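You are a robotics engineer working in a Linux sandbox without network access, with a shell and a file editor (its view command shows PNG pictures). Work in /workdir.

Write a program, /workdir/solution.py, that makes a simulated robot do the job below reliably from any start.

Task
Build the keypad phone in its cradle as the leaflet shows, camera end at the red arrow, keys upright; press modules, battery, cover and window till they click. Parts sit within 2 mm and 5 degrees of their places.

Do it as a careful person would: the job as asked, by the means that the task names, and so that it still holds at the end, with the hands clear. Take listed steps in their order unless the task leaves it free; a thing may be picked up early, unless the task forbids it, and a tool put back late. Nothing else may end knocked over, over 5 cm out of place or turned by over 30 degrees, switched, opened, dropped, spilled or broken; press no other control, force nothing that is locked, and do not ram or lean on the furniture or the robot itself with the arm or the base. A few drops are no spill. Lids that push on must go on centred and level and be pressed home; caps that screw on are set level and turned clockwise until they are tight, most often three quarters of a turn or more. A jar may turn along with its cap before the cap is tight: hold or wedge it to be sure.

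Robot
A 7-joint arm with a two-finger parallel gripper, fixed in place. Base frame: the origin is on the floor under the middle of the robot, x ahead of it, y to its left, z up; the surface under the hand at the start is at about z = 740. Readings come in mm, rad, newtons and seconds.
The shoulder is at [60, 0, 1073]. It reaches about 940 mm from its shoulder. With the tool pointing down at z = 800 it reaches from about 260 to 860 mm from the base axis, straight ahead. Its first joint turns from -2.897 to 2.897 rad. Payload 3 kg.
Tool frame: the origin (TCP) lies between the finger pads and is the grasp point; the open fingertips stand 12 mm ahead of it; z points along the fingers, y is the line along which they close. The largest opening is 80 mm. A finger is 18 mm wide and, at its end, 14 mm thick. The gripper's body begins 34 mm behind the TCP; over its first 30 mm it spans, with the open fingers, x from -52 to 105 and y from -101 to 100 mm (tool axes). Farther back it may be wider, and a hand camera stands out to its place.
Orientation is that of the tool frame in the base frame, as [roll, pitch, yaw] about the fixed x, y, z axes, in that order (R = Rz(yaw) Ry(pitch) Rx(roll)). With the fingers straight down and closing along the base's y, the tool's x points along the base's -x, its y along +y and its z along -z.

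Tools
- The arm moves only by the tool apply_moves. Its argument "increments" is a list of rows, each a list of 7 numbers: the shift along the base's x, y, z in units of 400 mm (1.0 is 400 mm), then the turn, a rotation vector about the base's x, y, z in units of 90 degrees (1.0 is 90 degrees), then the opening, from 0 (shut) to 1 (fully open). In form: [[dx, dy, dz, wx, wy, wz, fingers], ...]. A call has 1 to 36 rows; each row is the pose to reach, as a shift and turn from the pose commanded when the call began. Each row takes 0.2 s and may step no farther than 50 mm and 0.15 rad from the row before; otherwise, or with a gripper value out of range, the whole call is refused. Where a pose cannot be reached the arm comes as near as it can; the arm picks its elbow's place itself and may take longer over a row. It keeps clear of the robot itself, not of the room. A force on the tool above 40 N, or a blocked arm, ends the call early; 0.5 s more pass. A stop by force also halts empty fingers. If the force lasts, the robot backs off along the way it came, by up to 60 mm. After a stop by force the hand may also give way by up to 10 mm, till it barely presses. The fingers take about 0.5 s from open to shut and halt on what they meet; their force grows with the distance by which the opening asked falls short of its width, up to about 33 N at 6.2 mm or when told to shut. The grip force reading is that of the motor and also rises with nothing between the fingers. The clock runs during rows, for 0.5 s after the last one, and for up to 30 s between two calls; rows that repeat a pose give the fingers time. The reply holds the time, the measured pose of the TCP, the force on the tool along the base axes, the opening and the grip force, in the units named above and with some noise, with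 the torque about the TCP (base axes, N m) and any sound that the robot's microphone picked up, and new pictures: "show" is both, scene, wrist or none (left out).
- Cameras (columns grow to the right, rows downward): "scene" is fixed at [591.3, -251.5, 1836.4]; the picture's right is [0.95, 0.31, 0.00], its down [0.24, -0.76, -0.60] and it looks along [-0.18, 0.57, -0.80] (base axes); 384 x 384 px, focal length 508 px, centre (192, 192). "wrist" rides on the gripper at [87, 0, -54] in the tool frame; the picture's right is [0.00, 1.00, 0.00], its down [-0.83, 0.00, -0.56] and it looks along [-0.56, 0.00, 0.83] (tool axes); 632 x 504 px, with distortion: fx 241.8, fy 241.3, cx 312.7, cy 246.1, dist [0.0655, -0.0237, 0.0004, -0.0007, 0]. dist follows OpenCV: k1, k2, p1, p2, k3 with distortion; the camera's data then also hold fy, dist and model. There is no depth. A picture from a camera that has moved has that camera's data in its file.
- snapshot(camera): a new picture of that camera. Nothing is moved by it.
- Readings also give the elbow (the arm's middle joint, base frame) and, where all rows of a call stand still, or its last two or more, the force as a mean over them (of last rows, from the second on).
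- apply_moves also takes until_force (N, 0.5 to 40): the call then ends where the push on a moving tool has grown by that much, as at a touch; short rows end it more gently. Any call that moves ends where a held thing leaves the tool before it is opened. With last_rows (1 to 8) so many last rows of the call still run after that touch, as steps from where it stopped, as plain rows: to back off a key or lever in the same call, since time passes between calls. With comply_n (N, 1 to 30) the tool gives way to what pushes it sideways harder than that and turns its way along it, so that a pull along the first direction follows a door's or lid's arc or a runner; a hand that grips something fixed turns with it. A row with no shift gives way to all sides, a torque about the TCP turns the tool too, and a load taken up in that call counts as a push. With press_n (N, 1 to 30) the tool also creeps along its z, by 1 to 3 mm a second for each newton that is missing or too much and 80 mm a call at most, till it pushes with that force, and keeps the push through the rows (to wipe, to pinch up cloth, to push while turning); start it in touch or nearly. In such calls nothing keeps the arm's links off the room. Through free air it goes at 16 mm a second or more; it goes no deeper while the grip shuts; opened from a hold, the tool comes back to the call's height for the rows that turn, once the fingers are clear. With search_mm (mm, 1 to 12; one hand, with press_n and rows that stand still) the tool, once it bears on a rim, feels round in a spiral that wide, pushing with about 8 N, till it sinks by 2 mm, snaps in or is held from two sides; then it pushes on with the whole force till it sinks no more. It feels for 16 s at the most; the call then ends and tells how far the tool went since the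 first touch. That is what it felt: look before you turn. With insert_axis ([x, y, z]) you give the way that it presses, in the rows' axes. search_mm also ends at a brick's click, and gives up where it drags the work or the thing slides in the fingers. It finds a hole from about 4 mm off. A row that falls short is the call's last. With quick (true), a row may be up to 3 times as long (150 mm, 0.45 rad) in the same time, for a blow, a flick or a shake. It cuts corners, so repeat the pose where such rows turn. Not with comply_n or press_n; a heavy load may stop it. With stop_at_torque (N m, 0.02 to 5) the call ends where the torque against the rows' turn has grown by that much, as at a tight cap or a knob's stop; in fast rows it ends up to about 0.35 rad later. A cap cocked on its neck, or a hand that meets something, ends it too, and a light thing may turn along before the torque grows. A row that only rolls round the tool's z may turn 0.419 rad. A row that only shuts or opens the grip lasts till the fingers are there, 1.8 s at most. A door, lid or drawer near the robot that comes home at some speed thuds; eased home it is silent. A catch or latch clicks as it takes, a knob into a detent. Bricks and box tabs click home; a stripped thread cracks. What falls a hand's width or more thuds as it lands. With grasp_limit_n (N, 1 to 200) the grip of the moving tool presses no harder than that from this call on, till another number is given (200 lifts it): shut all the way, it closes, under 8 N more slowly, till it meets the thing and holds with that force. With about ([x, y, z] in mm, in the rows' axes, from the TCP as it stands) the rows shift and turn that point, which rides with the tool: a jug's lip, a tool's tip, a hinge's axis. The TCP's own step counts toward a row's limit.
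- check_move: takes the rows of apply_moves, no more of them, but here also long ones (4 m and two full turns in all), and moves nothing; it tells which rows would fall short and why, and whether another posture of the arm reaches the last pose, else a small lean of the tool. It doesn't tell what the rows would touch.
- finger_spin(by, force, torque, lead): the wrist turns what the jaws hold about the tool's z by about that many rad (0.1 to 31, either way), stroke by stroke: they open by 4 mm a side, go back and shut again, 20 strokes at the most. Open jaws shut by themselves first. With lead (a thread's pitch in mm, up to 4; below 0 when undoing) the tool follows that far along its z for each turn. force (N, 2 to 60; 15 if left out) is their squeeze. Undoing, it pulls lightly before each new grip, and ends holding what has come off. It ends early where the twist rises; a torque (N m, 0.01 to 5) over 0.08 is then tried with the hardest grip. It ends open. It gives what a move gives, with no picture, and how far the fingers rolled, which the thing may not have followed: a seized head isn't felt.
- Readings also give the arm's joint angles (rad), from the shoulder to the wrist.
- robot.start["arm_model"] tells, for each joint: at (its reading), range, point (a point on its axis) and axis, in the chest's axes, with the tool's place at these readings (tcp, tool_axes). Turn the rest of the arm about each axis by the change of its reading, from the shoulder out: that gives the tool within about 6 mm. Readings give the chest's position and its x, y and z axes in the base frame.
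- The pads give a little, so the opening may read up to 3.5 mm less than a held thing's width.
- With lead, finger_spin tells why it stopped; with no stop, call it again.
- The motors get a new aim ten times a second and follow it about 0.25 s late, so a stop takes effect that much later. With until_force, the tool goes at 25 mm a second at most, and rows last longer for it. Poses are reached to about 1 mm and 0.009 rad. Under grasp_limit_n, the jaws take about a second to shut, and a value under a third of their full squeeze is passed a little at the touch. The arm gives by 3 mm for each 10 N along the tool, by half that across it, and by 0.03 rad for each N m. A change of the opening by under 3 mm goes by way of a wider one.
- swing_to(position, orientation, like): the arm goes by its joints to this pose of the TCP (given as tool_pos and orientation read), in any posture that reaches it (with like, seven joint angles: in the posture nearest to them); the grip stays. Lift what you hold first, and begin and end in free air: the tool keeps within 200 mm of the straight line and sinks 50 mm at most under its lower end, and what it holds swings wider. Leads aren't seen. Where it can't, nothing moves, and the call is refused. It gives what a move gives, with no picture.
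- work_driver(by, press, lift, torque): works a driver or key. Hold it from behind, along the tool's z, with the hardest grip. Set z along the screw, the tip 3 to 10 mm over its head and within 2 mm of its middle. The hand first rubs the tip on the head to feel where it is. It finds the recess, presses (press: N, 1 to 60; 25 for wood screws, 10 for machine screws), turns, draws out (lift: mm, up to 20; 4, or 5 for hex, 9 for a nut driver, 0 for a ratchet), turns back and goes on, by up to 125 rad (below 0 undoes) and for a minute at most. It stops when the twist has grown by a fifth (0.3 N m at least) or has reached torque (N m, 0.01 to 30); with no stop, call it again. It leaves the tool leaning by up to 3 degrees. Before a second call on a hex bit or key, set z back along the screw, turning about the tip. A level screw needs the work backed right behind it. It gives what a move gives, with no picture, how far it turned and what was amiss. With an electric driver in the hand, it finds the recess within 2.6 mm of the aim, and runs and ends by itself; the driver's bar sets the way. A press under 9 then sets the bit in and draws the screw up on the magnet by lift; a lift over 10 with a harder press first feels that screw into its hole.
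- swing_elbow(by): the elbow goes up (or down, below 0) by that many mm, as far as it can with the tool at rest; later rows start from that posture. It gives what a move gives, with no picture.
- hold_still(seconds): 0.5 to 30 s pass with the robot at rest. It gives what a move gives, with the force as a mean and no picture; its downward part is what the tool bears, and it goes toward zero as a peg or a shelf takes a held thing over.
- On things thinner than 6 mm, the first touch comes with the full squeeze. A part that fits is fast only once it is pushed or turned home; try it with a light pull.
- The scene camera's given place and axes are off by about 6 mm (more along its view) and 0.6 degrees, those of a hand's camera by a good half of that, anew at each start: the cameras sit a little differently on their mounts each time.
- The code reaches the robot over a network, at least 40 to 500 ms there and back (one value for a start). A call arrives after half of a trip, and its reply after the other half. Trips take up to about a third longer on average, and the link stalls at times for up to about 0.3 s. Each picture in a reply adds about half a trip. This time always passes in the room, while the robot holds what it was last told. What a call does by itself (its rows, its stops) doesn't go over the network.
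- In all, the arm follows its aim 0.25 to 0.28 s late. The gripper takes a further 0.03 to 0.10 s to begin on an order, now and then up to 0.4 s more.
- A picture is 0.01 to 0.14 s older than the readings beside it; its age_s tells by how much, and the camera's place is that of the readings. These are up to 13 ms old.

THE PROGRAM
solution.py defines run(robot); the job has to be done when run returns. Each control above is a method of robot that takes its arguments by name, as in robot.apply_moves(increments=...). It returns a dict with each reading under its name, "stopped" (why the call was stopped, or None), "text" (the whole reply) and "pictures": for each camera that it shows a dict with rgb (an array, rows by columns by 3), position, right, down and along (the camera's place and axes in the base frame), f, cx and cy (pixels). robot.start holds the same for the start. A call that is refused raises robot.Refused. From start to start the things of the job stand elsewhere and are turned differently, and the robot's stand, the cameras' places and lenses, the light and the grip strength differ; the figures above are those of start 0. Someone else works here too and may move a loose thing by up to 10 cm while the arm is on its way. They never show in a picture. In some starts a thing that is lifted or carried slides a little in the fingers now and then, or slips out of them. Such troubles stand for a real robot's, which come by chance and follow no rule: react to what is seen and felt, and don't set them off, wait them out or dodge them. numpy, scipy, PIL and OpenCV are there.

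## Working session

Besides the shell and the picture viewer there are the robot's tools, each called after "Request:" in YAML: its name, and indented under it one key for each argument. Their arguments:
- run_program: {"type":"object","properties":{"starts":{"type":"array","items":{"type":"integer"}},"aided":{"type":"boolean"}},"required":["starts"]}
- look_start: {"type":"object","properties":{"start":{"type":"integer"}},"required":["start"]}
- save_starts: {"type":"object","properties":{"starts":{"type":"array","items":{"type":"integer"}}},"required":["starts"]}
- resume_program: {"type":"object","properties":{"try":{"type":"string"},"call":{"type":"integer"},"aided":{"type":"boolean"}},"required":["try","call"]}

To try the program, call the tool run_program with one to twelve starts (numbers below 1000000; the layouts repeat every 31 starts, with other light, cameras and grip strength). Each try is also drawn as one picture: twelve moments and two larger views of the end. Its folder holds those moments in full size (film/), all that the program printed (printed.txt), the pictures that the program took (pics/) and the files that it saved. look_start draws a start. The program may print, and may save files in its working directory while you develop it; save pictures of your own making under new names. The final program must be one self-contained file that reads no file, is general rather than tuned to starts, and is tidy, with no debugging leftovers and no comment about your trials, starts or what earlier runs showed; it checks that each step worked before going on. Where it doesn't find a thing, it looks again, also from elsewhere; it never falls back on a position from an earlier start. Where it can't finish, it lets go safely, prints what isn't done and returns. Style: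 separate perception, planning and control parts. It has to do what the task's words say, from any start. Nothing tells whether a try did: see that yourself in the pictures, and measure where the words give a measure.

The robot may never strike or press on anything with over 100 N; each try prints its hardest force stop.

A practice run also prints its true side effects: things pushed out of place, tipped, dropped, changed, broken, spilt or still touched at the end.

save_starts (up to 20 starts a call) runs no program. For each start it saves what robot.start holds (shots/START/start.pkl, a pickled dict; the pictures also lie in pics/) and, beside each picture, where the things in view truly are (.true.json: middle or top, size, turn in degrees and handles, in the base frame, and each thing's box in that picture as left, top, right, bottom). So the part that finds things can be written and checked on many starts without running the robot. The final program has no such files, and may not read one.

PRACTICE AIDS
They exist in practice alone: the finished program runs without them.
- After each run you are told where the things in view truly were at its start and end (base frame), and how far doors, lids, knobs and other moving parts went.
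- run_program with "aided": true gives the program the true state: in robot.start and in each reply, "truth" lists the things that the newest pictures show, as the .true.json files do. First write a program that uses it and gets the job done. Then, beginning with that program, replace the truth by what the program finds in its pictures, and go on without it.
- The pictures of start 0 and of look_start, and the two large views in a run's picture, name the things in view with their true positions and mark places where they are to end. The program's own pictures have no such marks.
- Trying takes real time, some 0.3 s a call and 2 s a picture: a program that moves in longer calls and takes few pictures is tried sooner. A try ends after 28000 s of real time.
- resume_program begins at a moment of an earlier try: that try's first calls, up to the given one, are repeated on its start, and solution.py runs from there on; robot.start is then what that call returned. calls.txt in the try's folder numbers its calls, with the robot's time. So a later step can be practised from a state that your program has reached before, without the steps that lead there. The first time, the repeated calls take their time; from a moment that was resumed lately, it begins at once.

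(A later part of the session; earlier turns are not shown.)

```bash
cd /workdir && cat src/c_perception.py src/d_search.py
```

```text
# ======================================================================================
# Perception
# ======================================================================================

# Where the hand camera is said to sit in the tool frame; its true seat is calibrated at each start.
CAMERA_SEAT = frame((86.6, 0, -53.65), [[0, -0.82688, -0.56238], [1, 0, 0], [0, -0.56238, 0.82688]])
TIP = 12.0                  # the fingertips stand this far ahead of the TCP
FINGER_WIDTH, FINGER_THICKNESS = 18.0, 14.0


def finger_boxes(tool, gap, margin=0.0):
    """The two fingertips and the shanks behind them."""
    boxes = []
    for side in (0, np.pi):
        pose = tool @ level((0, 0, 0), side)
        half, inner = FINGER_WIDTH / 2 + margin, gap / 2
        boxes.append(Box(pose, (-half, inner - margin, -7), (half, inner + FINGER_THICKNESS + margin, TIP + margin)))
        boxes.append(Box(pose, (-half - 2, inner + 5, -22), (half + 2, inner + 25, -5)))
        boxes.append(Box(pose, (-half - 3, inner + 12, -40), (half + 3, inner + 29, -22)))
    return boxes


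class Mount:
    """How the hand camera sits off its given place, and the colour of the light."""

    def __init__(self):
        self.error = np.eye(4)
        self.tint = np.ones(3)


class View:
    """A picture of the hand camera with all that is needed to project into it."""

    def __init__(self, picture, gap, mount):
        self.rgb, self.gap, self.mount = picture["rgb"], gap, mount
        self.fine = self.rgb.astype(np.uint16) * 256
        self.white = float(np.percentile(self.rgb[:320:4, ::4, 1], 75))
        axes = np.column_stack([picture[k] for k in ("right", "down", "along")])
        self.given = frame(picture["position"], Rotation.from_matrix(axes).as_matrix())
        self.tool = self.given @ inverse(CAMERA_SEAT)
        self.focal = np.array([picture["f"], picture.get("fy", picture["f"])])
        self.centre = np.array([picture["cx"], picture["cy"]])
        self.distortion = picture.get("dist", np.zeros(5))
        self.blockers = finger_boxes(self.tool, gap, 0.7) + [Box(self.tool, (-55, -105, -64), (45, 105, -35))]

    @property
    def camera(self):
        return self.given @ self.mount.error

    def project(self, points):
        p = carry(inverse(self.camera), points)
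        depth = np.maximum(p[..., 2], 1e-3)
        x, y = np.clip(p[..., 0] / depth, -1.6, 1.6), np.clip(p[..., 1] / depth, -1.3, 1.3)
        k1, k2, p1, p2, k3 = self.distortion
        r2 = x * x + y * y
        k = 1 + r2 * (k1 + r2 * (k2 + r2 * k3))
        bent = np.stack([x * k + 2 * p1 * x * y + p2 * (r2 + 2 * x * x),
                         y * k + p1 * (r2 + 2 * y * y) + 2 * p2 * x * y], -1)
        return bent * self.focal + self.centre

    def sees(self, points, blockers=()):
        pixels = self.project(points)
        rows, columns = self.rgb.shape[:2]
        seen = ((pixels > 3) & (pixels < (columns - 4, rows - 45))).all(-1)
        eye = self.camera[:3, 3]
        for box in [*self.blockers, *blockers]:
            seen &= ~hidden_by(box, eye, points)
        return seen

    def sample(self, pixels, blur=0.0):
        """White-balanced colours at these pixels (an array of rows by columns by 2)."""
        pixels = pixels.astype(np.float32)
        image = cv2.GaussianBlur(self.fine, (0, 0), min(blur, 6)) if blur > 0.4 else self.fine
        colours = cv2.remap(image, pixels[..., 0], pixels[..., 1], cv2.INTER_CUBIC, borderMode=cv2.BORDER_REPLICATE)
        return colours / (256 * self.mount.tint).astype(np.float32)


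# A thing whose pose is being fitted.  prior and spread: where it is expected, and how surely
# (shifts and turns in its own axes).
class Body:
    def __init__(self, shape, pose, spread, prior=None):
        self.shape, self.pose = shape, pose
        self.prior = pose if prior is None else prior
        self.spread = np.array(spread, float)
        self.match = 0.0


FLAT = (10, 10, 0.002, 2e-5, 2e-5, 0.3)
LYING = (10, 10, 6, 0.02, 0.02, 0.3)
LOOSE = (10, 10, 6, 0.15, 0.15, 0.3)
Edges = namedtuple("Edges", "index points across target weight expected response")


def find_edges(view, body, reach, blockers=()):
    """Looks up to `reach` pixels to either side of each of the body's visible edge points."""
    shape, pose = body.shape, body.pose
    eye = carry(inverse(pose), view.camera[:3, 3])
    wall_seen = np.sum((eye - shape.points) * shape.normals, 1) * shape.steps > 0
    foot = shape.points - np.abs(shape.steps)[:, None] * UP - 0.2 * (shape.steps < 0)[:, None] * shape.normals
    tangent = np.cross(UP, shape.normals)
    top_px = view.project(carry(pose, shape.points))
    along = view.project(carry(pose, shape.points + 0.1 * tangent)) - top_px
    along /= np.maximum(np.linalg.norm(along, axis=1), 1e-9)[:, None]
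    across = np.c_[along[:, 1], -along[:, 0]]
    outward = view.project(carry(pose, shape.points + 0.1 * shape.normals)) - top_px
    across *= np.sign(np.sum(across * outward, 1))[:, None]
    wall_px = np.abs(np.sum((view.project(carry(pose, foot)) - top_px) * across, 1))

    # A coloured wall ends at its foot; a grey one gives two edges, of use only where they coincide.
    by_hue = (np.abs(shape.contrasts.sum(1)) < 0.1) & shape.contrasts.any(1)
    points = np.where((wall_seen & by_hue)[:, None], foot, shape.points)
    slim = wall_seen & ~by_hue & (wall_px < 0.8)
    points = np.where(slim[:, None], (foot + shape.points) / 2, points)
    usable = (~wall_seen | by_hue | slim) & (eye[2] > 0.3 * np.linalg.norm(eye))
    just_outside = points + 0.3 * (shape.steps > 0)[:, None] * shape.normals
    usable &= view.sees(carry(pose, just_outside), [*blockers, *(Box(pose, *block) for block in shape.blocks)])
    index = np.flatnonzero(usable)
    points, across, along = points[index], across[index], along[index]
    if not len(index):
        return Edges(index, points, across, np.zeros(0), np.zeros(0), 0, None)

    pixels = view.project(carry(pose, points))
    steps = np.arange(-reach - 1, reach + 1.01, 0.25)
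    line = pixels[:, None] + steps[None, :, None] * across[:, None]
    profile = view.sample(np.concatenate([line - along[:, None], line, line + along[:, None]]))
    profile = profile.reshape(3, len(index), -1, 3).mean(0)
    fall = (profile[:, :-6] - profile[:, 6:]) / (profile.mean((1, 2))[:, None, None] + 40)
    contrasts = shape.contrasts[index]
    response = np.where(contrasts.any(1)[:, None], np.einsum("nsc,nc->ns", fall, contrasts),
                        np.linalg.norm(fall, axis=2))
    middle, places = response[:, 1:-1], steps[4:-4]
    peaks = (middle >= response[:, :-2]) & (middle > response[:, 2:]) & (middle > 0.035)
    rating = np.where(peaks, middle * np.exp(-0.5 * (places / (0.6 * reach)) ** 2), 0)
    best, rows = rating.argmax(1), np.arange(len(index))
    before, peak, after = (response[rows, best + k] for k in range(3))
    place = places[best] + 0.125 * (before - after) / np.minimum(before - 2 * peak + after, -1e-9)
    weight = np.where(peaks[rows, best], np.minimum(peak / 0.2, 1) ** 2, 0)
    target = np.sum(pixels * across, 1) + np.where(weight > 0, place, 0)
    return Edges(index, points, across, target, weight, len(index), middle)


def edge_errors(view, body, edges):
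    """Distances in pixels from the model's edges to those found, and how they change with each point's place."""
    world = carry(body.pose, edges.points)
    moved = view.project(world[None] + 0.01 * np.vstack([np.zeros(3), np.eye(3)])[:, None])
    values = np.sum(moved * edges.across, 2)
    return values[0] - edges.target, (values[1:] - values[0]).T / 0.01, world


def vote(body, views, shift, turn, blockers=()):
    """Moves the body by up to `shift` (x, y, z) and `turn` to where most of its edges find a strong response."""
    lever = np.hypot(*body.shape.size[:2]) / 2
    limits = np.array([*shift, turn * lever])
    axes = [np.linspace(-limit, limit, 2 * int(min(np.ceil(limit / 0.5), 8)) + 1) for limit in limits]
    trials = np.stack(np.meshgrid(*axes), -1).reshape(-1, 4).astype(np.float32)
    score = np.zeros(len(trials))
    for view in views:
        reach = np.ceil(np.linalg.norm(limits) * view.focal[0] / np.linalg.norm(view.camera[:3, 3] - body.pose[:3, 3]))
        edges = find_edges(view, body, reach + 1, blockers)
        if edges.expected:
            _, slope, world = edge_errors(view, body, edges)
            swing = np.cross(world - body.pose[:3, 3], slope) @ body.pose[:3, 2] / lever
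            middle = edges.response.shape[1] // 2
            strength = np.sqrt(np.clip(edges.response, 0, 0.5))
            for rates, profile in zip(np.c_[slope @ body.pose[:3, :3], swing], strength):
                score += profile[np.clip(4 * trials @ rates + middle + 0.5, 0, 2 * middle).astype(int)]
    best = trials[np.argmax(score - 1e-3 * np.linalg.norm(trials, axis=1))]
    body.pose = body.pose @ level(best[:3], best[3] / lever)
    return body


def fit(bodies, views, reaches=(5, 3, 2, 1.5), blockers=(), calibrate=False):
    """Moves the bodies (and, to calibrate, the camera on its mount) till their edges lie on those in the views."""
    mount, size = views[0].mount, 6 * len(bodies) + 6
    mount_spread = np.array([6, 6, 10, 0.012, 0.012, 0.012]) if calibrate else np.full(6, 1e-9)
    for reach in reaches:
        found = [(i, view, find_edges(view, body, reach, blockers)) for i, body in enumerate(bodies) for view in views]
        found = [item for item in found if item[2].expected]
        for _ in range(3):
            normal, gradient = np.zeros((size, size)), np.zeros(size)
            for i, view, edges in found:
                body, camera = bodies[i], view.camera
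                error, slope, world = edge_errors(view, body, edges)
                jacobian = np.hstack([
                    slope @ body.pose[:3, :3], np.cross(world - body.pose[:3, 3], slope) @ body.pose[:3, :3],
                    -slope @ camera[:3, :3], -np.cross(world - camera[:3, 3], slope) @ camera[:3, :3]])
                weight = edges.weight / (1 + (error / (0.25 * reach)) ** 2) / 0.7 ** 2
                slots = np.r_[6 * i:6 * i + 6, size - 6:size]
                normal[np.ix_(slots, slots)] += jacobian.T @ (weight[:, None] * jacobian)
                gradient[slots] += jacobian.T @ (weight * error)
            spread = np.concatenate([body.spread for body in bodies] + [mount_spread])
            drift = np.concatenate([offset(body.pose, body.prior) for body in bodies]
                                   + [offset(mount.error, np.eye(4)) * calibrate])
            step = -np.linalg.solve(normal + np.diag(spread ** -2.0), gradient + drift / spread ** 2)
            for i, body in enumerate(bodies):
                body.pose = body.pose @ frame(step[6 * i:6 * i + 3], step[6 * i + 3:6 * i + 6])
            if calibrate:
                mount.error = mount.error @ frame(step[-6:-3], step[-3:])
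    for i, body in enumerate(bodies):
        mine = [(view, edges) for k, view, edges in found if k == i]
        hits = sum(np.sum((np.abs(edge_errors(view, body, edges)[0]) < 0.7) & (edges.weight > 0))
                   for view, edges in mine)
        body.match = hits / max(sum(edges.expected for _, edges in mine), 0.15 * len(body.shape.points))
    return bodies


def grid_points(pose, half_width, half_length, scale):
    """A raster of points in the pose's xy plane, `scale` to the mm; columns run along x and rows along y."""
    x, y = (np.arange(-int(half * scale), int(half * scale) + 1) / scale for half in (half_width, half_length))
    return pose[:3, 3] + x[None, :, None] * pose[:3, 0] + y[:, None, None] * pose[:3, 1]


def tones(colours, dark):
    """Brightness and two hues, on a log scale so that the strength of the light only shifts the first."""
    r, g, b = np.moveaxis(np.log(np.maximum(colours, 0) + dark), -1, 0)
    return np.array([(r + g + b) / 3, 0.9 * (r - b), 1.2 * (g - (r + b) / 2)], np.float32)


def top_view(view, points, scale):
    """The tones that a view shows on a raster of points, and which of the points it sees."""
    distance = np.linalg.norm(points[len(points) // 2, points.shape[1] // 2] - view.camera[:3, 3])
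    colours = view.sample(view.project(points), blur=0.6 * view.focal[0] / distance / scale)
    seen = view.sees(points[::3, ::3]).repeat(3, 0).repeat(3, 1)[:len(points), :points.shape[1]]
    return tones(colours, 0.07 * view.white), seen


@lru_cache(maxsize=100)
def painting(shape, scale):
    """The shape's colours from above, and how much brightness and hue count at each point."""
    half = shape.size[:2] / 2 + max(3.5, 1.5 / scale)
    points = grid_points(np.eye(4), *(half + 1 / scale), 4 * scale)[..., :2]
    layers = np.zeros((*points.shape[:2], 5), np.float32)
    layers[..., :3], layers[..., 3] = shape.surround[0], shape.surround[1] * (np.abs(points) < half).all(-1)
    for face in shape.faces:
        beyond = np.abs(points - (face.x, face.y)) - (face.width / 2, face.length / 2) + face.radius
        inside = np.linalg.norm(np.maximum(beyond, 0), axis=-1) <= face.radius
        layers[inside] = (*face.colour, 1, 1) if face.colour else (0.9, 0.9, 0.9, 0.2, 0)
    for (x, y), letter in shape.legend:
        ink = np.zeros(layers.shape[:2], np.uint8)
        font = cv2.FONT_HERSHEY_SIMPLEX, scale
        width, height = cv2.getTextSize(letter, *font, 1)[0]
        corner = (np.array([x, y]) - points[0, 0]) * 4 * scale - (width / 2, height / 2)
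        cv2.putText(ink, letter, corner.round().astype(int).tolist(), *font, 1, round(3 * scale), bottomLeftOrigin=True)
        layers[ink > 0, :3] = BLACK
    return cv2.GaussianBlur(layers, (0, 0), 3)


def template(shape, yaw, scale):
    """The painting turned by yaw: its tones, and the weights of brightness and hue."""
    layers, turn = painting(shape, scale), level((0, 0, 0), yaw)[:2, :2]
    middle = (np.array(layers.shape[1::-1]) - 1) / 2
    half = (np.abs(turn) @ middle / 4).astype(int)
    layers = cv2.warpAffine(layers, np.c_[turn / 4, half - turn @ middle / 4], tuple((2 * half + 1).tolist()))
    look, light, hue = tones(layers[..., :3], 0.1), layers[..., 3].copy(), layers[..., 4].copy()
    look[0] -= np.average(look[0], weights=light)
    return look, light, hue


def slide(image, kernel):
    sums = cv2.matchTemplate(image, kernel, cv2.TM_CCORR)
    return np.pad(sums, [(n // 2, n // 2) for n in kernel.shape])


def search(view, shape, centre, radius, yaws=None, scale=None, count=3, slope=(0, 0, 0)):
    """The best places for a shape within the radius of the centre, as (score, pose); it lies level or at the slope.

    The score is 1 for a perfect likeness and 0 where bare ground explains the picture as well."""
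    scale = scale or shape.scale
    if yaws is None:
        steps = int(np.clip(max(shape.size) * scale, 16, 48)) // 4 * 4
        yaws = np.arange(steps // shape.symmetry) * 2 * np.pi / steps
    plane = frame(centre + shape.face_z * UP, slope)
    ray = plane[:3, 3] - view.camera[:3, 3]
    margin = np.hypot(*shape.size[:2]) / 2 + 5 / scale + 5
    reach = radius * np.linalg.norm(ray) / max(-ray @ plane[:3, 2], 0.4 * np.linalg.norm(ray)) + margin
    points = grid_points(plane, reach, reach, scale)
    points -= (points[..., 2:] - plane[2, 3]) * ray / ray[2]
    (bright, *hues), seen = top_view(view, points, scale)
    if not seen.any():
        return []
    bright = np.where(seen, bright - np.median(bright[seen]), np.float32(0))
    vivid = sum(hue * hue for hue in hues)
    best, turned = np.zeros(seen.shape, np.float32), np.zeros(seen.shape)
    for yaw in yaws:
        look, light, inside = template(shape, yaw, scale)
        ring = np.clip(light - inside, 0, 0.2)
        ground = [slide(hue, ring) / ring.sum() for hue in hues]
        energy = (slide(bright * bright, light) - slide(bright, light) ** 2 / light.sum() + np.sum(light * look[0] ** 2)
                  + slide(vivid, inside + ring) - ring.sum() * sum(g * g for g in ground) + np.sum(inside * look[1:] ** 2))
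        shared = slide(bright, light * look[0]) + sum(slide(hue, inside * own) for hue, own in zip(hues, look[1:]))
        explained = sum(g * (slide(hue, inside) + np.sum(inside * own) - g * inside.sum())
                        for g, hue, own in zip(ground, hues, look[1:]))
        score = 1 - (energy - 2 * shared) / (energy - 2 * np.maximum(explained, 0))
        turned[score > best] = yaw
        best = np.maximum(best, score)
    best[~seen | (np.linalg.norm(points[..., :2] - centre[:2], axis=-1) > radius)] = 0
    cells = np.argwhere((best > 0.5 * best.max()) & (best == cv2.dilate(best, np.ones((7, 7)))))
    cells = sorted(map(tuple, cells), key=lambda cell: -best[cell])[:count]
    return [(float(best[cell]), frame(points[cell], slope) @ level(-shape.face_z * UP, turned[cell])) for cell in cells]


def right_way_round(views, shape, pose):
    """How well the views agree with what tells the shape's two ends apart, from -1 to 1."""
    look, _, weight = template(shape, 0.0, shape.scale)
    model = (look - look[:, ::-1, ::-1]) * weight * weight[::-1, ::-1]
    half = (np.array(weight.shape[::-1]) // 2 + 0.5) / shape.scale
    points = grid_points(pose @ frame(shape.face_z * UP), *half, shape.scale)
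    shared, size = 0.0, 1e-9
    for view in views:
        picture, seen = top_view(view, points, shape.scale)
        both = seen & seen[::-1, ::-1]
        shared += np.sum((picture - picture[:, ::-1, ::-1]) * model * both)
        size += np.sum(model ** 2 * both)
    return float(np.clip(shared / size, -1, 1))


def slid_pose(shape, held, before, after):
    """The pose in the tool frame of a held part, from how its upper face has moved since an earlier view."""
    solid = painting(shape, shape.scale)[..., 4] > 0.5
    face = (np.argwhere(solid)[:, ::-1] - np.array(solid.shape[::-1]) // 2) / (4 * shape.scale)
    points = carry(held, np.c_[face, np.full(len(face), shape.face_z)])
    points = points[before.sees(carry(before.tool, points))]
    points = points[np.random.default_rng(0).permutation(len(points))[:1000]]
    if len(points) < 20:
        return held
    lever, pivot = max(shape.size) / 2, frame((0, 0, TIP - 2))
    shifts = np.linspace(-7.5, 7.5, 51)
    trials = np.array(list(product(shifts, shifts[1::2] if lever > 20 else [0])))
    motions = [pivot @ frame((along, 0, 0), (0, swing / lever, 0)) @ inverse(pivot) for along, swing in trials]
    pixels = before.project(np.array([carry(before.tool @ motion, points) for motion in [np.eye(4), *motions]]))
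    change = (tones(after.sample(pixels[1:], 0.6), 0.07 * after.white)
              - tones(before.sample(pixels[:1], 0.6), 0.07 * before.white))
    change -= np.median(change, axis=2, keepdims=True) * np.array([1, 0.5, 0.5])[:, None, None]
    costs = np.minimum(np.linalg.norm(change, axis=0), 0.5).mean(1)
    return motions[np.argmin(costs * (1 + 0.05 * np.minimum(np.linalg.norm(trials, axis=1), 2)))] @ held


def candidates(view, shape, centre, radius, spread, count=5):
    """Places where the view may show the shape, each fitted to the edges there and rated from 0 to 1."""
    bodies = []
    for _, pose in search(view, shape, centre, radius, count=count):
        yaws = yaw_of(pose) + np.linspace(-1, 1, 5) * min(0.2, 3 / shape.scale / max(shape.size))
        for score, pose in search(view, shape, pose[:3, 3], 2 / shape.scale, yaws, 1.6 * shape.scale, count=1):
            body, = fit([Body(shape, pose, spread)], [view], (3, 2, 1.5))
            body.rating = np.sqrt(score * body.match)
            bodies.append(body)
    return sorted(bodies, key=lambda body: -body.rating)
```

```bash
cd /workdir && cat src/e_scene.py dev/new.py
```

```text
def light_tint(view):
    """The colour of the light, from the palest bright things in the picture."""
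    pixels = view.rgb[:320:2, ::2].reshape(-1, 3).astype(float)
    pixels = pixels[(pixels[:, 1] > 0.75 * view.white) & (pixels.max(1) < 250)]
    warmth = pixels[:, 0] / (pixels[:, 2] + 1)
    pale = pixels[warmth <= np.percentile(warmth, 30)]
    return np.median(pale / pale.mean(1)[:, None], 0)


def find_cradle(view, table):
    """The cradle's pose, with y towards its red arrow, or None."""
    for body in candidates(view, CRADLE, np.r_[view.camera[:2, 3], table], 330, LYING, count=4):
        arrow = right_way_round([view], CRADLE, body.pose)
        if body.rating > 0.6 and abs(arrow) > 0.45:
            return body.pose @ level((0, 0, 0), np.pi * (arrow < 0))
    return None


def covers(shape, pose, points, margin=0.0):
    return (np.abs(carry(inverse(pose), points)[..., :2]) < shape.size[:2] / 2 + margin).all(-1)


def overlap(shape, pose, other, other_pose):
    """Whether the middle of either of two things lies within the outline of the other."""
    return covers(shape, pose, other_pose[:3, 3], 2) or covers(other, other_pose, pose[:3, 3], 2)


def turned_like(shape, pose, model):
    """Of the poses in which a symmetric shape looks the same, that which is turned most like the model."""
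    step = 2 * np.pi / shape.symmetry
    return pose @ level((0, 0, 0), step * np.round(wrap(yaw_of(model) - yaw_of(pose)) / step))


def corners_of(shape, pose):
    return box_corners(shape.box(pose))[::2]


def measure(shape, pose, views, blockers=(), shift=(4, 4, 0), spread=LOOSE):
    """The body near this pose that best explains the edges in the views."""
    body = vote(Body(shape, pose, spread), views, shift, min(0.2, 6 / max(shape.size)), blockers)
    return fit([body], views, (2, 1.5, 1.5), blockers)[0]


def locate(shape, pose, views, relief, blockers):
    """A loose part near this pose: flat on what is under it, unless the views clearly show it otherwise."""
    flat = measure(shape, flattened(pose, relief.under(shape, pose)), views, blockers, spread=FLAT)
    loose = measure(shape, pose, views, blockers, (4, 4, 2 * (len(views) > 1)))
    return flat if flat.match > loose.match - (0.07 if max(shape.size) > 100 else 0.25) else loose


def recognise(shape, pose, view, relief, blockers):
    """The part in a close view, at or around the pose at which it was last known, or None."""
    body = locate(shape, pose, [view], relief, blockers)
    if body.match < 0.8:
        others = [locate(shape, turned_like(shape, other.pose, pose), [view], relief, blockers)
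                  for other in candidates(view, shape, pose[:3, 3], 110, LOOSE, count=3) if other.rating > 0.55]
        body = max([body, *others], key=lambda body: body.match + 0.1 * (body in others))
    return body if body.match > 0.5 else None


def find_mats(points, pale, cell):
    """The two places in a raster where a parts board best covers what is pale (1) and has wood (-1) around it."""
    mats, (u, v) = [], np.moveaxis(grid_points(np.eye(4), 200, 200, 1 / cell)[..., :2], -1, 0)
    for _ in range(2):
        scores = []
        for yaw in deg(np.arange(-90, 90, 3)):
            c, s = np.cos(yaw), np.sin(yaw)
            beyond = np.maximum(np.abs(c * u + s * v) - MAT.size[0] / 2, np.abs(c * v - s * u) - MAT.size[1] / 2)
            score = slide(pale, np.float32(np.select([beyond < 0, beyond < 12], [1, -1])))
            scores.append((score.max(), yaw, np.unravel_index(score.argmax(), score.shape)))
        _, yaw, best = max(scores)
        mats.append(level(points[best], bearing(points[0, 1] - points[0, 0]) + yaw))
        pale = np.where(covers(MAT, mats[-1], points), np.float32(-1), pale)
    return mats


class Scene:
    """What is known of the table: the poses of the cradle and the parts, and what else stands there."""

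    FIELD = (560, 400)      # half the width and depth of the area around the cradle that is mapped
    CELL = 5.0              # of the rasters of the ground
    STAND = 14.0            # the height of the little stands on which parts are laid out

    def __init__(self, cradle):
        self.poses = {CRADLE: cradle}
        self.mats, self.stands = [], []
        self.wood = self.depth = self.clutter = None

    @property
    def table(self):
        return self.poses[CRADLE][2, 3]

    @property
    def facing(self):
        """The direction of the red arrow."""
        return yaw_of(self.poses[CRADLE]) + np.pi / 2

    def spot(self, across, ahead):
        return carry(self.poses[CRADLE], (across, ahead, 0))

    def boxes(self, without=()):
        return [box for shape, pose in self.poses.items() if shape not in without for box in shape.boxes(pose)]

    def taken(self, shape, pose):
        """Whether something else is known to be at the place where the shape seems to be."""
        return self.depth[self.cells(pose[:3, 3], self.CELL)] > 40 or any(
            overlap(shape, pose, other, there) for other, there in self.poses.items() if other is not shape)

    def raster(self):
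        """The points of the field, and how far each lies to the right of and behind the cradle."""
        flat = grid_points(np.eye(4), *self.FIELD, 1 / self.CELL)
        return carry(self.poses[CRADLE], flat), flat[..., 0], flat[..., 1]

    def cells(self, points, cell):
        """Row and column of the points in a raster of the field."""
        flat = carry(inverse(self.poses[CRADLE]), points)[..., :2] + self.FIELD
        return tuple(np.clip(flat[..., k] / cell + 0.5, 0, 2 * self.FIELD[k] / cell).astype(int) for k in (1, 0))

    def map_ground(self, views):
        """Notes where the bare wood shows, and where the parts boards lie."""
        points, _, behind = self.raster()
        looks, seen = map(np.array, zip(*(top_view(view, points, 1 / self.CELL) for view in views)))
        hues = np.moveaxis(looks[:, 1:], 1, -1)
        wood_hue = np.median(hues[seen & (hues[..., 0] > 0.3)], 0)
        self.wood = (seen & (np.linalg.norm(hues - wood_hue, axis=-1) < 0.5 * wood_hue[0])).any(0)
        self.mats = find_mats(points, np.float32(np.where(self.wood, -1, seen.any(0) & (behind < 160))), self.CELL)
        self.map_clutter()

    def map_clutter(self):
        """Takes all that is neither bare nor known for something that rises from the table: steeply, except
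        for the leaflet, which leans back behind the cradle."""
        points, beside, behind = self.raster()
        free = self.wood | (behind < -150)
        for shape, pose in [*self.poses.items(), *((MAT, mat) for mat in self.mats)]:
            free |= covers(shape, pose, points, 12)
        labels = cv2.connectedComponents(cv2.morphologyEx(np.uint8(free), cv2.MORPH_CLOSE, np.ones((5, 5))))[1]
        blocked = labels != labels[self.cells(self.spot(0, 0), self.CELL)]
        self.depth = cv2.distanceTransform(np.uint8(blocked), cv2.DIST_L2, 5) * self.CELL
        leaning = 1.4 * self.CELL * np.cumsum(blocked & (behind > 0), 0) * blocked
        heights = np.where((np.abs(beside) < 300) & (behind > 0), leaning, 4 * self.depth)
        self.clutter = np.minimum(cv2.dilate(np.float32(heights), np.ones((3, 7))), 300)

    def identify(self, shapes, sights):
        """Looks for the shapes in the sights (view, middle, radius) and notes where they are, the surest first."""
        found, sure = [], set()
        for view, middle, radius in sights:
            for shape in (shape for shape in shapes if shape not in sure):
                low = shape in (SHELL, COVER)
                bodies = candidates(view, shape, np.r_[middle[:2], self.table + (4 if low else self.STAND)],
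                                    radius, LOOSE if low else LYING, count=3)
                found += bodies
                sure |= {shape for body in bodies if body.rating > 0.72}
            if len(sure) == len(shapes):
                break
        noted = []
        for alone, body in product((True, False), sorted(found, key=lambda body: -body.rating)):
            if body.shape not in self.poses and (
                    body.rating > 0.4 and not self.taken(body.shape, body.pose) if alone else body.rating > 0.65):
                body.pose = self.poses[body.shape] = turned_like(body.shape, body.pose, self.poses[CRADLE])
                noted.append(body)
        return noted

    def calibrate(self, parts, far_views, near_views):
        """Fits the camera's seat together with all things, and notes the stands on which the parts lie."""
        bodies = [Body(shape, flattened(pose, self.table), FLAT)
                  for shape, pose in [(CRADLE, self.poses[CRADLE]), *((MAT, mat) for mat in self.mats)]]
        for part in parts:
            standing = part.shape not in (SHELL, COVER) and part.pose[2, 3] > self.table + self.STAND / 4
            bodies.append(Body(part.shape, flattened(part.pose, self.table + self.STAND), (10, 10, 1, 0.002, 0.002, 0.3))
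                          if standing else Body(part.shape, part.pose, LOOSE))
        fit(bodies, far_views, (5, 3, 2), calibrate=True)
        covering = [body.shape.box(body.pose) for body in bodies if body.shape in (SHELL, COVER)]
        for view in near_views:
            view.blockers += covering
        fit(bodies, far_views + near_views, (5, 3, 2, 1.5), calibrate=True)
        self.mats = [body.pose for body in bodies if body.shape is MAT]
        for body in bodies:
            if body.shape is not MAT:
                self.poses[body.shape] = body.pose
            if abs(body.pose[2, 3] - self.table - self.STAND) < 2.5:
                half = 0.4 * body.shape.size[:2]
                self.stands.append(Box(flattened(body.pose, self.table), (*-half, 0), (*half, self.STAND)))
        self.map_clutter()


class Relief:
    """The height of the known things at each place on the table."""

    def __init__(self, scene, without=()):
        self.scene = scene
        self.heights = np.full(2 * np.array(scene.FIELD[::-1]) + 1, scene.table, np.float32)
        boxes = [MAT.box(mat) for mat in scene.mats] + scene.stands + scene.boxes(without)
        for corners in sorted(map(box_corners, boxes), key=lambda corners: corners[:, 2].max()):
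            hull = cv2.convexHull(np.column_stack(scene.cells(corners, 1)[::-1]).astype(np.int32))
            cv2.fillConvexPoly(self.heights, hull, float(corners[:, 2].max()))

    def at(self, points):
        return self.heights[self.scene.cells(points, 1)]

    def under(self, shape, pose):
        """The height of what would bear the shape."""
        return float(self.at(grid_points(pose, *(shape.size[:2] / 2 - 2), 0.5)).max())

    def clearance(self, points):
        """By how much the points pass over the known things, and over the clutter."""
        clutter = self.scene.table + self.scene.clutter[self.scene.cells(points, self.scene.CELL)]
        return (points[..., 2] - self.at(points)).min(), (points[..., 2] - clutter).min()
def carry_all(poses, points):
    return points @ poses[:, :3, :3].transpose(0, 2, 1) + poses[:, None, :3, 3]

SLOPES = [deg(t) * heading(a) for t, n in ((28, 6), (52, 10)) for a in np.arange(n) * 2 * np.pi / n]
def edginess(views, shape, near, width):
    pick = np.random.default_rng(0).permutation(len(shape.points))[:200]
    points, normals, contrasts = shape.points[pick], shape.normals[pick], shape.contrasts[pick].astype(np.float32)
    pairs, signed = np.vstack([points - width * normals, points + width * normals]), contrasts.any(1)
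    rays = [view.camera[:3, 3] - near for view in views]
    pictures = [cv2.GaussianBlur(view.rgb / view.mount.tint.astype(np.float32), (0, 0),
                0.7 * width * view.focal[0] / np.linalg.norm(ray)) for view, ray in zip(views, rays)]
    def score(poses):
        total = 0
        for view, ray, picture in zip(views, rays, pictures):
            pixels = view.project(carry_all(poses, pairs)).astype(np.float32)
            inner, outer = np.split(cv2.remap(picture, pixels, None, cv2.INTER_LINEAR, borderMode=cv2.BORDER_REPLICATE), 2, 1)
            fall = (inner - outer) / ((inner + outer).mean(-1, keepdims=True) / 2 + 40)
            response = np.where(signed, np.sum(fall * contrasts, -1), np.linalg.norm(fall, axis=-1))
            total = total + (np.tanh(response / 0.3) @ np.where(signed, 1, 0.4)) * (poses[:, :3, 2] @ ray > 0)
        return total / len(views) / len(points)
    return score

def climb(score, pose, pivot, spread, rounds=6, brood=100):
    chance, centre = np.random.default_rng(0), carry(pose, pivot)
    mean, shape = np.zeros(6), np.diag(np.square(spread))
    for _ in range(rounds):
        steps = chance.multivariate_normal(mean, shape, brood, method='cholesky'); steps[0] = mean
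        poses = np.tile(pose, (brood, 1, 1))
        poses[:, :3, :3] = Rotation.from_rotvec(steps[:, 3:]).as_matrix() @ pose[:3, :3]
        poses[:, :3, 3] = centre + steps[:, :3] - poses[:, :3, :3] @ pivot
        values = score(poses)
        elite = steps[np.argsort(-values)[:brood // 8]]
        shape = 0.2 * shape + 0.8 * (elite - mean).T @ (elite - mean) / len(elite)
        mean = elite.mean(0)
    return values.max(), poses[values.argmax()]

def guesses(view, shape, centre, radius):
    leaning = [found for slope in SLOPES if np.linalg.norm(slope) * shape.size[0] < 45 for found in search(
        view, shape, centre + 0.3 * np.linalg.norm(slope) * shape.size[0] * UP, radius, count=1, slope=slope)]
    return search(view, shape, centre, radius, count=3) + sorted(leaning, key=lambda found: -found[0])[:4]

def pinpoint(shape, poses, views):
    near, pivot, spread = poses[0][:3, 3], shape.face_z * UP, np.array([2, 2, 7, 0.2, 0.2, 0.1])
    rough, fine = (edginess(views, shape, near, width) for width in (min(2, shape.size[1] / 5), 0.8))
    poses = sorted((climb(rough, pose, pivot, spread) for pose in poses), key=lambda found: -found[0])[:4]
    bodies = [Body(shape, climb(fine, pose, pivot, spread / 2.5)[1], (5, 5, 5, 0.3, 0.3, 0.3)) for _, pose in poses]
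    return max((fit([body], views, (3, 2, 1.5, 1.5))[0] for body in bodies), key=lambda body: body.match)

HUE={CAMERA:ANY,PORT:REDDER,EARPIECE:REDDER,MOTOR:(1,1,-2),SPEAKER:DARK}
def tumbled(shape, poses, views):
    width, length, height = shape.size
    options = []
    for size, rolls in (((width, height, length), (np.pi / 2, -np.pi / 2)), ((width, length, height), (np.pi,))):
        plain = Shape(shape.name, size, [Face(0, 0, *size[:2], 0.5, size[2], size[2], shape.faces[0].colour, HUE[shape])], 2)
        starts=[p for _,p in search(views[0], plain, poses[0][:3,3]+UP*(height-size[2]), 10, count=2)]
        box = pinpoint(plain, starts, views)
        for roll in rolls:
            pose = box.pose @ frame(size[2] / 2 * UP, (roll, 0, 0)) @ frame(-height / 2 * UP)
            body = fit([Body(shape, pose, (0.5, 0.5, 0.5, 0.1, 0.05, 0.05))], views, (2, 1.5))[0]
            body.box=box.match
            options.append(body)
    return options
```

```bash
cd /workdir && cat src/f_plan.py src/g_arm.py
```

```text
# ======================================================================================
# Planning
# ======================================================================================

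SHOULDER = np.array([60.0, 0.0, 1073.0])
TWIST_MIDDLE, TWIST_SPAN = deg(45), deg(150)

# pose: of the tool in the part's frame; width: of the part between the pads; room: left at each side
# on the way down; cost: how much worse it is than the best grip.
Grip = namedtuple("Grip", "pose width room cost")

# grips: with which the part can be fitted; entry: the height over its seat from which it is let down;
# press: where the fingertips press it, and how far apart; force: with which, at most; clicks: when home.
Step = namedtuple("Step", "shape base seat grips entry press force clicks")

ACROSS, ALONG = deg(270), deg(180)      # the tool's yaw on a part when the fingers close across or along it

# Where one side wall can be pinched, with a finger inside: y, its thickness, and how low that finger may go.
RAILS = {SHELL: [(y, 2, 5) for y in (-36, -18, 0, 18, 36)], COVER: [(-42, 6.4, 0), (-25, 6.4, 0), (-8, 6.4, 0), (28.5, 8.7, 0)]}


def fingertips_at(x, y, height, yaw, lean=0.0):
    """The tool pose that has the lowest edge of the fingertips at this height."""
    return downward((x, y, height + FINGER_WIDTH / 2 * abs(np.sin(lean))), yaw, lean) @ frame((0, 0, -TIP))


def fitting_grips(width, height, yaw, places=(0,)):
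    return [Grip(fingertips_at(0, y, height, yaw + flip), width, room, rank / 3 + (3 - room) / 2)
            for rank, y in enumerate(places) for flip in (0, np.pi) for room in (3, 1.5)]


def moving_grips(shape):
    """All kinds of grips, good enough to take the part somewhere else."""
    width, length = shape.size[:2]
    spread = np.linspace(-0.38, 0.38, 7)
    sites = [(0, y, ACROSS, width, -2, abs(y) / 40) for y in (spread * length if length > 40 else [0])]
    sites += [(x, 0, ALONG, length, -2, abs(x) / 40) for x in (spread * width if width > 40 else [0]) if length < 70]
    sites += [(side * (width - thickness) / 2, y, ACROSS, thickness, lowest, 2.5)
              for y, thickness, lowest in RAILS.get(shape, ()) for side in (-1, 1)]
    grips = []
    for (x, y, yaw, between, lowest, cost), height, lean, flip, room in product(
            sites, (-2, 0.7, 2.5, 5.2, 6.5), deg([0, -10, 10, -20, 20, -30, 30]), (0, np.pi), (3, 1.5)):
        depth = shape.faces[0].z - height - FINGER_WIDTH / 2 * abs(np.sin(lean))
        if height >= lowest and depth > 0.8:
            cost += 3 * abs(lean) + 1.5 * max(3 - depth, 0) + (height < 0) + (3 - room) / 2
            grips.append(Grip(fingertips_at(x, y, height, yaw + flip, lean), between, room, cost))
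    return grips


def step(shape, base, y, z, grips, entry=3.5, press=(0, 0), force=12.0, clicks=True):
    return Step(shape, base, frame((0, y, z)), grips, entry, press, force, clicks)


OFF_CENTRE = (0, -15, 15, -30, 30)
STEPS = [
    step(SHELL, CRADLE, 0, 12, fitting_grips(56, 4.5, ACROSS, OFF_CENTRE), 7.5, (0, 46), 5, clicks=False),
    step(CAMERA, SHELL, 49, 2.2, fitting_grips(12, 3, ACROSS, [-8]), press=(-8, 0)),
    step(PORT, SHELL, -53, 2.2, fitting_grips(28, 3.6, ACROSS), 5, press=(3.5, 0)),
    step(SPEAKER, SHELL, 29, 2.2, fitting_grips(15, 3.6, ALONG)),
    step(MOTOR, SHELL, 11, 2.2, fitting_grips(15, 3, ACROSS)),
    step(BATTERY, SHELL, -21, 2.2, fitting_grips(46, 3.8, ALONG)),
    step(BOARD, SHELL, 0, 7.8, fitting_grips(49.4, 2.6, ACROSS, (-5, -20, -35)), 7, (7, 0), 5, clicks=False),
    step(EARPIECE, BOARD, 53.5, 1.8, fitting_grips(6, 3, ALONG), press=(-4, 0)),
    step(DISPLAY, BOARD, 28.5, 1.8, fitting_grips(42, 3, ACROSS)),
    step(CALL_KEYS, BOARD, -2.3, 1.8, fitting_grips(42, 4, ACROSS), force=4, clicks=False),
    step(NUMBER_KEYS, BOARD, -33.7, 1.8, fitting_grips(42, 4, ACROSS), force=4, clicks=False),
    step(COVER, SHELL, 0, 9.3, fitting_grips(56, 4, ACROSS, OFF_CENTRE), 9, (-5, 46), 25),
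    step(WINDOW, COVER, 28.5, 8.6, fitting_grips(44, 0.4, ACROSS), press=(0, 16)),
]


def spare_reach(tool):
    """How much farther the arm could stretch at this pose of the tool."""
    wrist = carry(tool, (0, 0, -207)) - SHOULDER
    along = wrist @ tool[:3, 2]
    return 712 - np.hypot(along, np.sqrt(wrist @ wrist - along ** 2) - 88)


def outward(tool):
    return bearing(tool[:3, 3] - SHOULDER)


def within_reach(tool):
    """The pose, drawn in towards the shoulder as far as needed."""
    while spare_reach(tool) < 0:
        tool = shifted(tool, -2 * heading(outward(tool)))
    return tool


def tipped_into_reach(tool, pivot):
    """The pose, tipped about the pivot by the few degrees that the arm may need at the end of its reach."""
    for angle in deg(np.arange(0, 4.6, 0.25)):
        tipped = frame(pivot, -angle * heading(outward(tool) + np.pi / 2)) @ frame(-pivot) @ tool
        if spare_reach(tipped) >= 0:
            break
    return tipped


def twist_of(tool):
    """How far the hand is turned from holding its camera towards the robot."""
    return TWIST_MIDDLE + wrap(yaw_of(tool) - outward(tool) - np.pi - TWIST_MIDDLE)


@lru_cache(maxsize=100)
def hand_points(gap):
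    """The lowest points of the fingers, the palm and the camera, in the tool frame."""
    tips = [(x, gap / 2 + y, TIP) for x in np.linspace(-9, 9, 7) for y in np.linspace(0, FINGER_THICKNESS, 8)]
    shanks = [(x, gap / 2 + y, -5) for x in (-11, 0, 11) for y in (20, 25)]
    palm = [(x, y, -34) for x in (-35, 0, 35) for y in (50, 75, 101)]
    rest = [(x, y, -34) for x in (-52, 60, 90, 125) for y in (0, 25, 50)]
    half = np.array(tips + shanks + palm + rest)
    return np.vstack([half, half * (1, -1, 1)])


def fault(tool, gap, relief):
    """How far a pose is from being of use: 0 if the arm reaches it and the hand is clear of everything."""
    things, clutter = relief.clearance(carry(tool, hand_points(gap)))
    twist = abs(twist_of(tool) - TWIST_MIDDLE) - TWIST_SPAN
    return max(-spare_reach(tool), 0) + 100 * max(twist, 0) + 3 * max(0.3 - things, 0) + 0.1 * max(-clutter, 0)


def grip_cost(grip, pose, relief):
    tool = pose @ grip.pose
    return grip.cost + 0.3 * abs(twist_of(tool)) + 10 * fault(tool, grip.width + 2 * grip.room, relief)


def best_fitting_grip(step, pose, goal, relief):
    """(cost, grip) for taking the part from its pose straight to its seat."""
    def cost(grip):
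        tool = tipped_into_reach(raised(goal @ grip.pose, 10), goal[:3, 3])
        return grip_cost(grip, pose, relief) + 0.3 * abs(twist_of(tool)) + 10 * fault(tool, grip.width, relief)
    return min(((cost(grip), grip) for grip in step.grips), key=lambda option: option[0])


def choose_grip(step, pose, goal, relief):
    """A grip for the part, and whether it can be fitted with that or has to be laid down somewhere else first."""
    cost, grip = best_fitting_grip(step, pose, goal, relief)
    if tilt_of(pose) > (0.14 if step.shape in (SHELL, COVER) else 0.02):
        cost = np.inf
    if cost > 6:
        other = min(moving_grips(step.shape), key=lambda grip: grip_cost(grip, pose, relief))
        if grip_cost(other, pose, relief) + 3 < cost:
            return other, False
    return grip, True


def choose_spot(step, held, gap, start, goal, scene, relief):
    """A free, flat place near by at which the held part can be laid down and then gripped for fitting."""
    half = step.shape.size[:2] / 2
    hull = cv2.convexHull(np.float32(np.vstack([corners_of(MAT, mat)[:, :2] for mat in scene.mats])))
    places = grid_points(frame(scene.spot(0, 0)), 420, 420, 1 / 8).reshape(-1, 3)
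    places = places[[cv2.pointPolygonTest(hull, place[:2].tolist(), True) > min(half) + 5 for place in places]]
    ways = np.linalg.norm(places - start[:3, 3], axis=1) + np.linalg.norm(places - goal[:3, 3], axis=1)
    room = np.array([24, 24 if step.grips[0].width != step.shape.size[0] and half[1] < 30 else 6])
    options = []
    for turn in deg([0, 180, 90, -90]):
        lying = level((0, 0, 0), yaw_of(goal) + turn)
        bearing_points, free_points = (grid_points(lying, *size, 1 / 5).reshape(-1, 3) for size in (half + 4, half + room))
        heights = relief.at(places[:, None] + bearing_points).min(1)
        usable = (relief.at(places[:, None] + free_points).max(1) < heights + 0.5) & (heights < scene.table + 8)
        for index in sorted(np.flatnonzero(usable), key=ways.__getitem__)[::3][:60]:
            pose = shifted(lying, (*places[index, :2], heights[index]))
            cost = (ways[index] / 100 + 10 * fault(raised(pose @ inverse(held), 4), gap + 6, relief)
                    + min(best_fitting_grip(step, pose, goal, relief)[0], 10))
            options.append((cost, pose))
    return min(options, key=lambda option: option[0])[1] if options else None


def overlook(point, distance, facing):
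    """A tool pose that has the point in the middle of the camera's free field, as steeply as the reach allows."""
    sighted = carry(CAMERA_SEAT, np.array([0, -0.3, 0.955]) * distance)
    for lean in deg(np.arange(18, -1, -3)):
        turn = downward((0, 0, 0), facing + np.pi, lean)
        tool = shifted(turn, point - carry(turn, sighted))
        if spare_reach(tool) > 0:
            break
    return within_reach(tool)


def close_view(point, facing, relief):
    """A tool pose with the camera close above the point, turned aside or drawn back where it has to be."""
    options = [downward(point + height * UP, facing + np.pi + turn) @ frame((-62, 0, 0))
               for height in (42, 80) for turn in deg([0, 60, -60, 90, -90])]
    tool = min(options, key=lambda tool: fault(tool, 80, relief))
    return clear_of_things(within_reach(raised(tool, max(-spare_reach(tool), 0))), relief)


def clear_of_things(tool, relief):
    return raised(tool, max(10 - min(relief.clearance(carry(tool, hand_points(80)))), 0))


def sweep(start, goal):
    """Poses along the straight line between two, turning the way round that the wrist allows."""
    spin = twist_of(goal) - twist_of(start) + wrap(outward(goal) - outward(start))
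    tip = turn_of(level((0, 0, 0), -spin) @ goal @ inverse(start))
    shift = goal[:3, 3] - start[:3, 3]
    count = int(max(np.linalg.norm(shift) / 8, abs(spin) / 0.04, np.linalg.norm(tip) / 0.04)) + 1
    return [frame(start[:3, 3] + k * shift, (level((0, 0, 0), k * spin) @ frame(turn=k * tip) @ start)[:3, :3])
            for k in np.linspace(0, 1, count + 1)]


def route(start, goal, points, margin, relief):
    """The poses across from over the start to over the goal, so high that the points that ride with the tool
    pass everything by the margin.  Where that is lower, the hand turns at a place nearer to the robot."""
    height = max(start[2, 3], goal[2, 3])
    start, goal = raised(start, height - start[2, 3]), raised(goal, height - goal[2, 3])
    options = []
    for retreat in (0, 70, 140):
        middle = (start[:3, 3] + goal[:3, 3]) / 2 - retreat * heading(relief.scene.facing)
        stops = [start, frame(middle, start[:3, :3]), frame(middle, goal[:3, :3]), goal] if retreat else [start, goal]
        poses = [pose for here, there in zip(stops, stops[1:]) for pose in sweep(here, there)]
        things, clutter = relief.clearance(np.array([carry(pose, points) for pose in poses]))
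        lift = max(margin - things, -clutter, 0)
        strain = max(-min(map(spare_reach, poses)) - 3, 0) + 100 * any(
            abs(twist_of(pose) - TWIST_MIDDLE) > TWIST_SPAN + 0.1 for pose in poses)
        options.append((lift + retreat / 8 + 5 * strain, [raised(pose, lift) for pose in poses]))
        if options[0][0] < 10:
            break
    return min(options, key=lambda option: option[0])[1]


# ======================================================================================
# Control
# ======================================================================================

class Arm:
    """The robot, moved by absolute poses of its tool."""

    GIVE = 0.3              # mm by which the arm gives along the tool for each newton

    def __init__(self, robot):
        self.robot, self.mount = robot, Mount()
        self.chance = np.random.default_rng(0)
        self.bias = np.zeros(3)
        self.opening = min(robot.start["finger_gap"], 80.0)
        self.snaps = self.pops = 0
        self.read(robot.start)
        self.aim = self.tool

    def read(self, reply):
        """Takes in a reply.  The tool's pose is kept in the frame in which the hand camera's place is given."""
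        self.reply, self.gap, self.view = reply, reply["finger_gap"], None
        self.joints = np.array(reply["joint angles"])
        self.force = np.array(reply.get("mean force") or reply["contact_force"], float)
        text = reply.get("text") or ""
        heard = " ".join(line for line in text.splitlines() if line.startswith("heard"))
        self.snaps += heard.count("snap") + heard.count("click")
        self.pops += heard.count("pop")
        self.halted = bool(reply.get("stopped")) or "out of reach" in text
        picture = (reply.get("pictures") or {}).get("wrist")
        if picture is None:
            self.tool = frame(reply["tool_pos"] + self.bias, Rotation.from_euler("xyz", reply["orientation"]).as_matrix())
        else:
            self.view = View(picture, self.gap, self.mount)
            self.tool, self.bias = self.view.tool, self.view.tool[:3, 3] - reply["tool_pos"]

    def rows_to(self, poses):
        return [[*((pose[:3, 3] - self.aim[:3, 3]) / 400).tolist(),
                 *(turn_of(pose[:3, :3] @ self.aim[:3, :3].T) / (np.pi / 2)).tolist(),
                 float(np.clip(self.opening / 80, 0, 1))] for pose in poses]

    def send(self, poses, **options):
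        """One call.  Rows count from the pose last commanded, which is not reported and so is followed here."""
        self.read(self.robot.apply_moves(increments=self.rows_to(poses), **options))
        loaded = np.linalg.norm(self.force) > 2.5
        if self.halted:
            self.aim = self.tool
        elif "press_n" in options:
            self.aim = raised(self.tool, -self.GIVE * self.force[2])
        elif loaded:
            self.aim = poses[-1]
        else:
            lag = offset(self.tool, poses[-1])
            lag *= 0.35 if np.linalg.norm(lag[:3]) < 2 else 1
            self.aim = poses[-1] @ frame(lag[:3], lag[3:])
        return not self.halted

    def move(self, *waypoints, step=40.0, turn=0.13, opening=None, rest=0, look=False, **options):
        """Goes through the waypoints in straight lines; tells whether nothing halted it."""
        if opening is not None:
            self.opening = opening
        poses = interpolate([self.aim, *waypoints], step, turn) or [self.aim]
        poses += poses[-1:] * max(rest, look)
        while poses:
            batch, poses = poses[:36], poses[36:]
            if not self.send(batch, **({"show": "wrist"} if look and not poses else {}), **options):
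                return False
        return True

    def glide(self, *waypoints, step=4.0, **options):
        """Like move, but with the compliant controller, whose short steps land more exactly."""
        return self.move(*waypoints, step=step, comply_n=30, **options)

    def look(self, *waypoints, **options):
        self.move(*waypoints, look=True, **options)
        if self.view is None:
            self.move(look=True)
        return self.view

    def settle(self, target, tolerance=0.2, lever=20.0, tries=10):
        """Brings the tool to rest on the target.  Tiny steps are not followed, so each try swings out and back."""
        self.glide(target, rest=1)
        for count in range(tries):
            error = offset(self.tool, target)
            if np.hypot(*error[:2]) + lever * max(abs(error[5]) - 0.004, 0) < tolerance * (1 + count / tries):
                return True
            aim = self.aim @ frame(-error[:3] / (1.5 + count), -error[3:] / (1.5 + count))
            swing = self.chance.choice((-1, 1), 3) * self.chance.uniform(1.3, 2.5, 3)
            swing[:2] *= np.abs(self.tool[:2, 3] - target[:2, 3]) > tolerance / 2
            self.send([shifted(aim, (*swing[:2], 0)), aim], comply_n=30)
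        return False

    def reach_down(self, target):
        """Lowers the open fingers round a part; tells whether they got there without meeting anything."""
        if not self.move(raised(target, 2), step=2.5, until_force=4):
            return False
        self.glide(target, rest=2)
        for _ in range(4):
            error = offset(self.tool, target)
            if abs(error[2]) < 0.25 and abs(error[1]) < 0.6 or self.force[2] > 2:
                break
            self.send([raised(self.aim, 2), self.aim @ frame(-error[:3] / 2)], comply_n=30)
        return abs(offset(self.tool, target)[2]) < 1

    def bear_down(self, force, lowest):
        """Goes down in short steps until the tool pushes with the force, is as low as that, or something clicks."""
        snaps = self.snaps
        for _ in range(30):
            missing = force - self.force[2]
            if missing <= 0 or self.snaps > snaps or self.tool[2, 3] <= lowest:
                break
            stride = max(0.8, 0.25 * missing * (self.force[2] > 2))
            if not self.glide(raised(self.aim, -stride), rest=2):
                break
        return self.snaps > snaps

    def wiggle(self, radius):
        """Rubs round in a widening spiral at the same height, and comes back."""
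        centre = self.aim
        self.glide(*(shifted(centre, radius * min(0.5 + k / 16, 1) * heading(k * np.pi / 4)) for k in range(16)),
                   centre, rest=2)

    def shut(self, force):
        self.move(opening=0, grasp_limit_n=force, rest=6, look=True)

    def let_go(self):
        """Takes the push off what is held, opens a little and rises clear of it."""
        if self.force[2] > 2:
            self.glide(raised(self.aim, self.GIVE * self.force[2] - 0.4), rest=2)
        self.move(opening=self.gap + 3, rest=3)
        released = self.tool
        self.rise()
        return released

    def rise(self, by=12.0):
        self.move(raised(self.aim, by), step=4)
```

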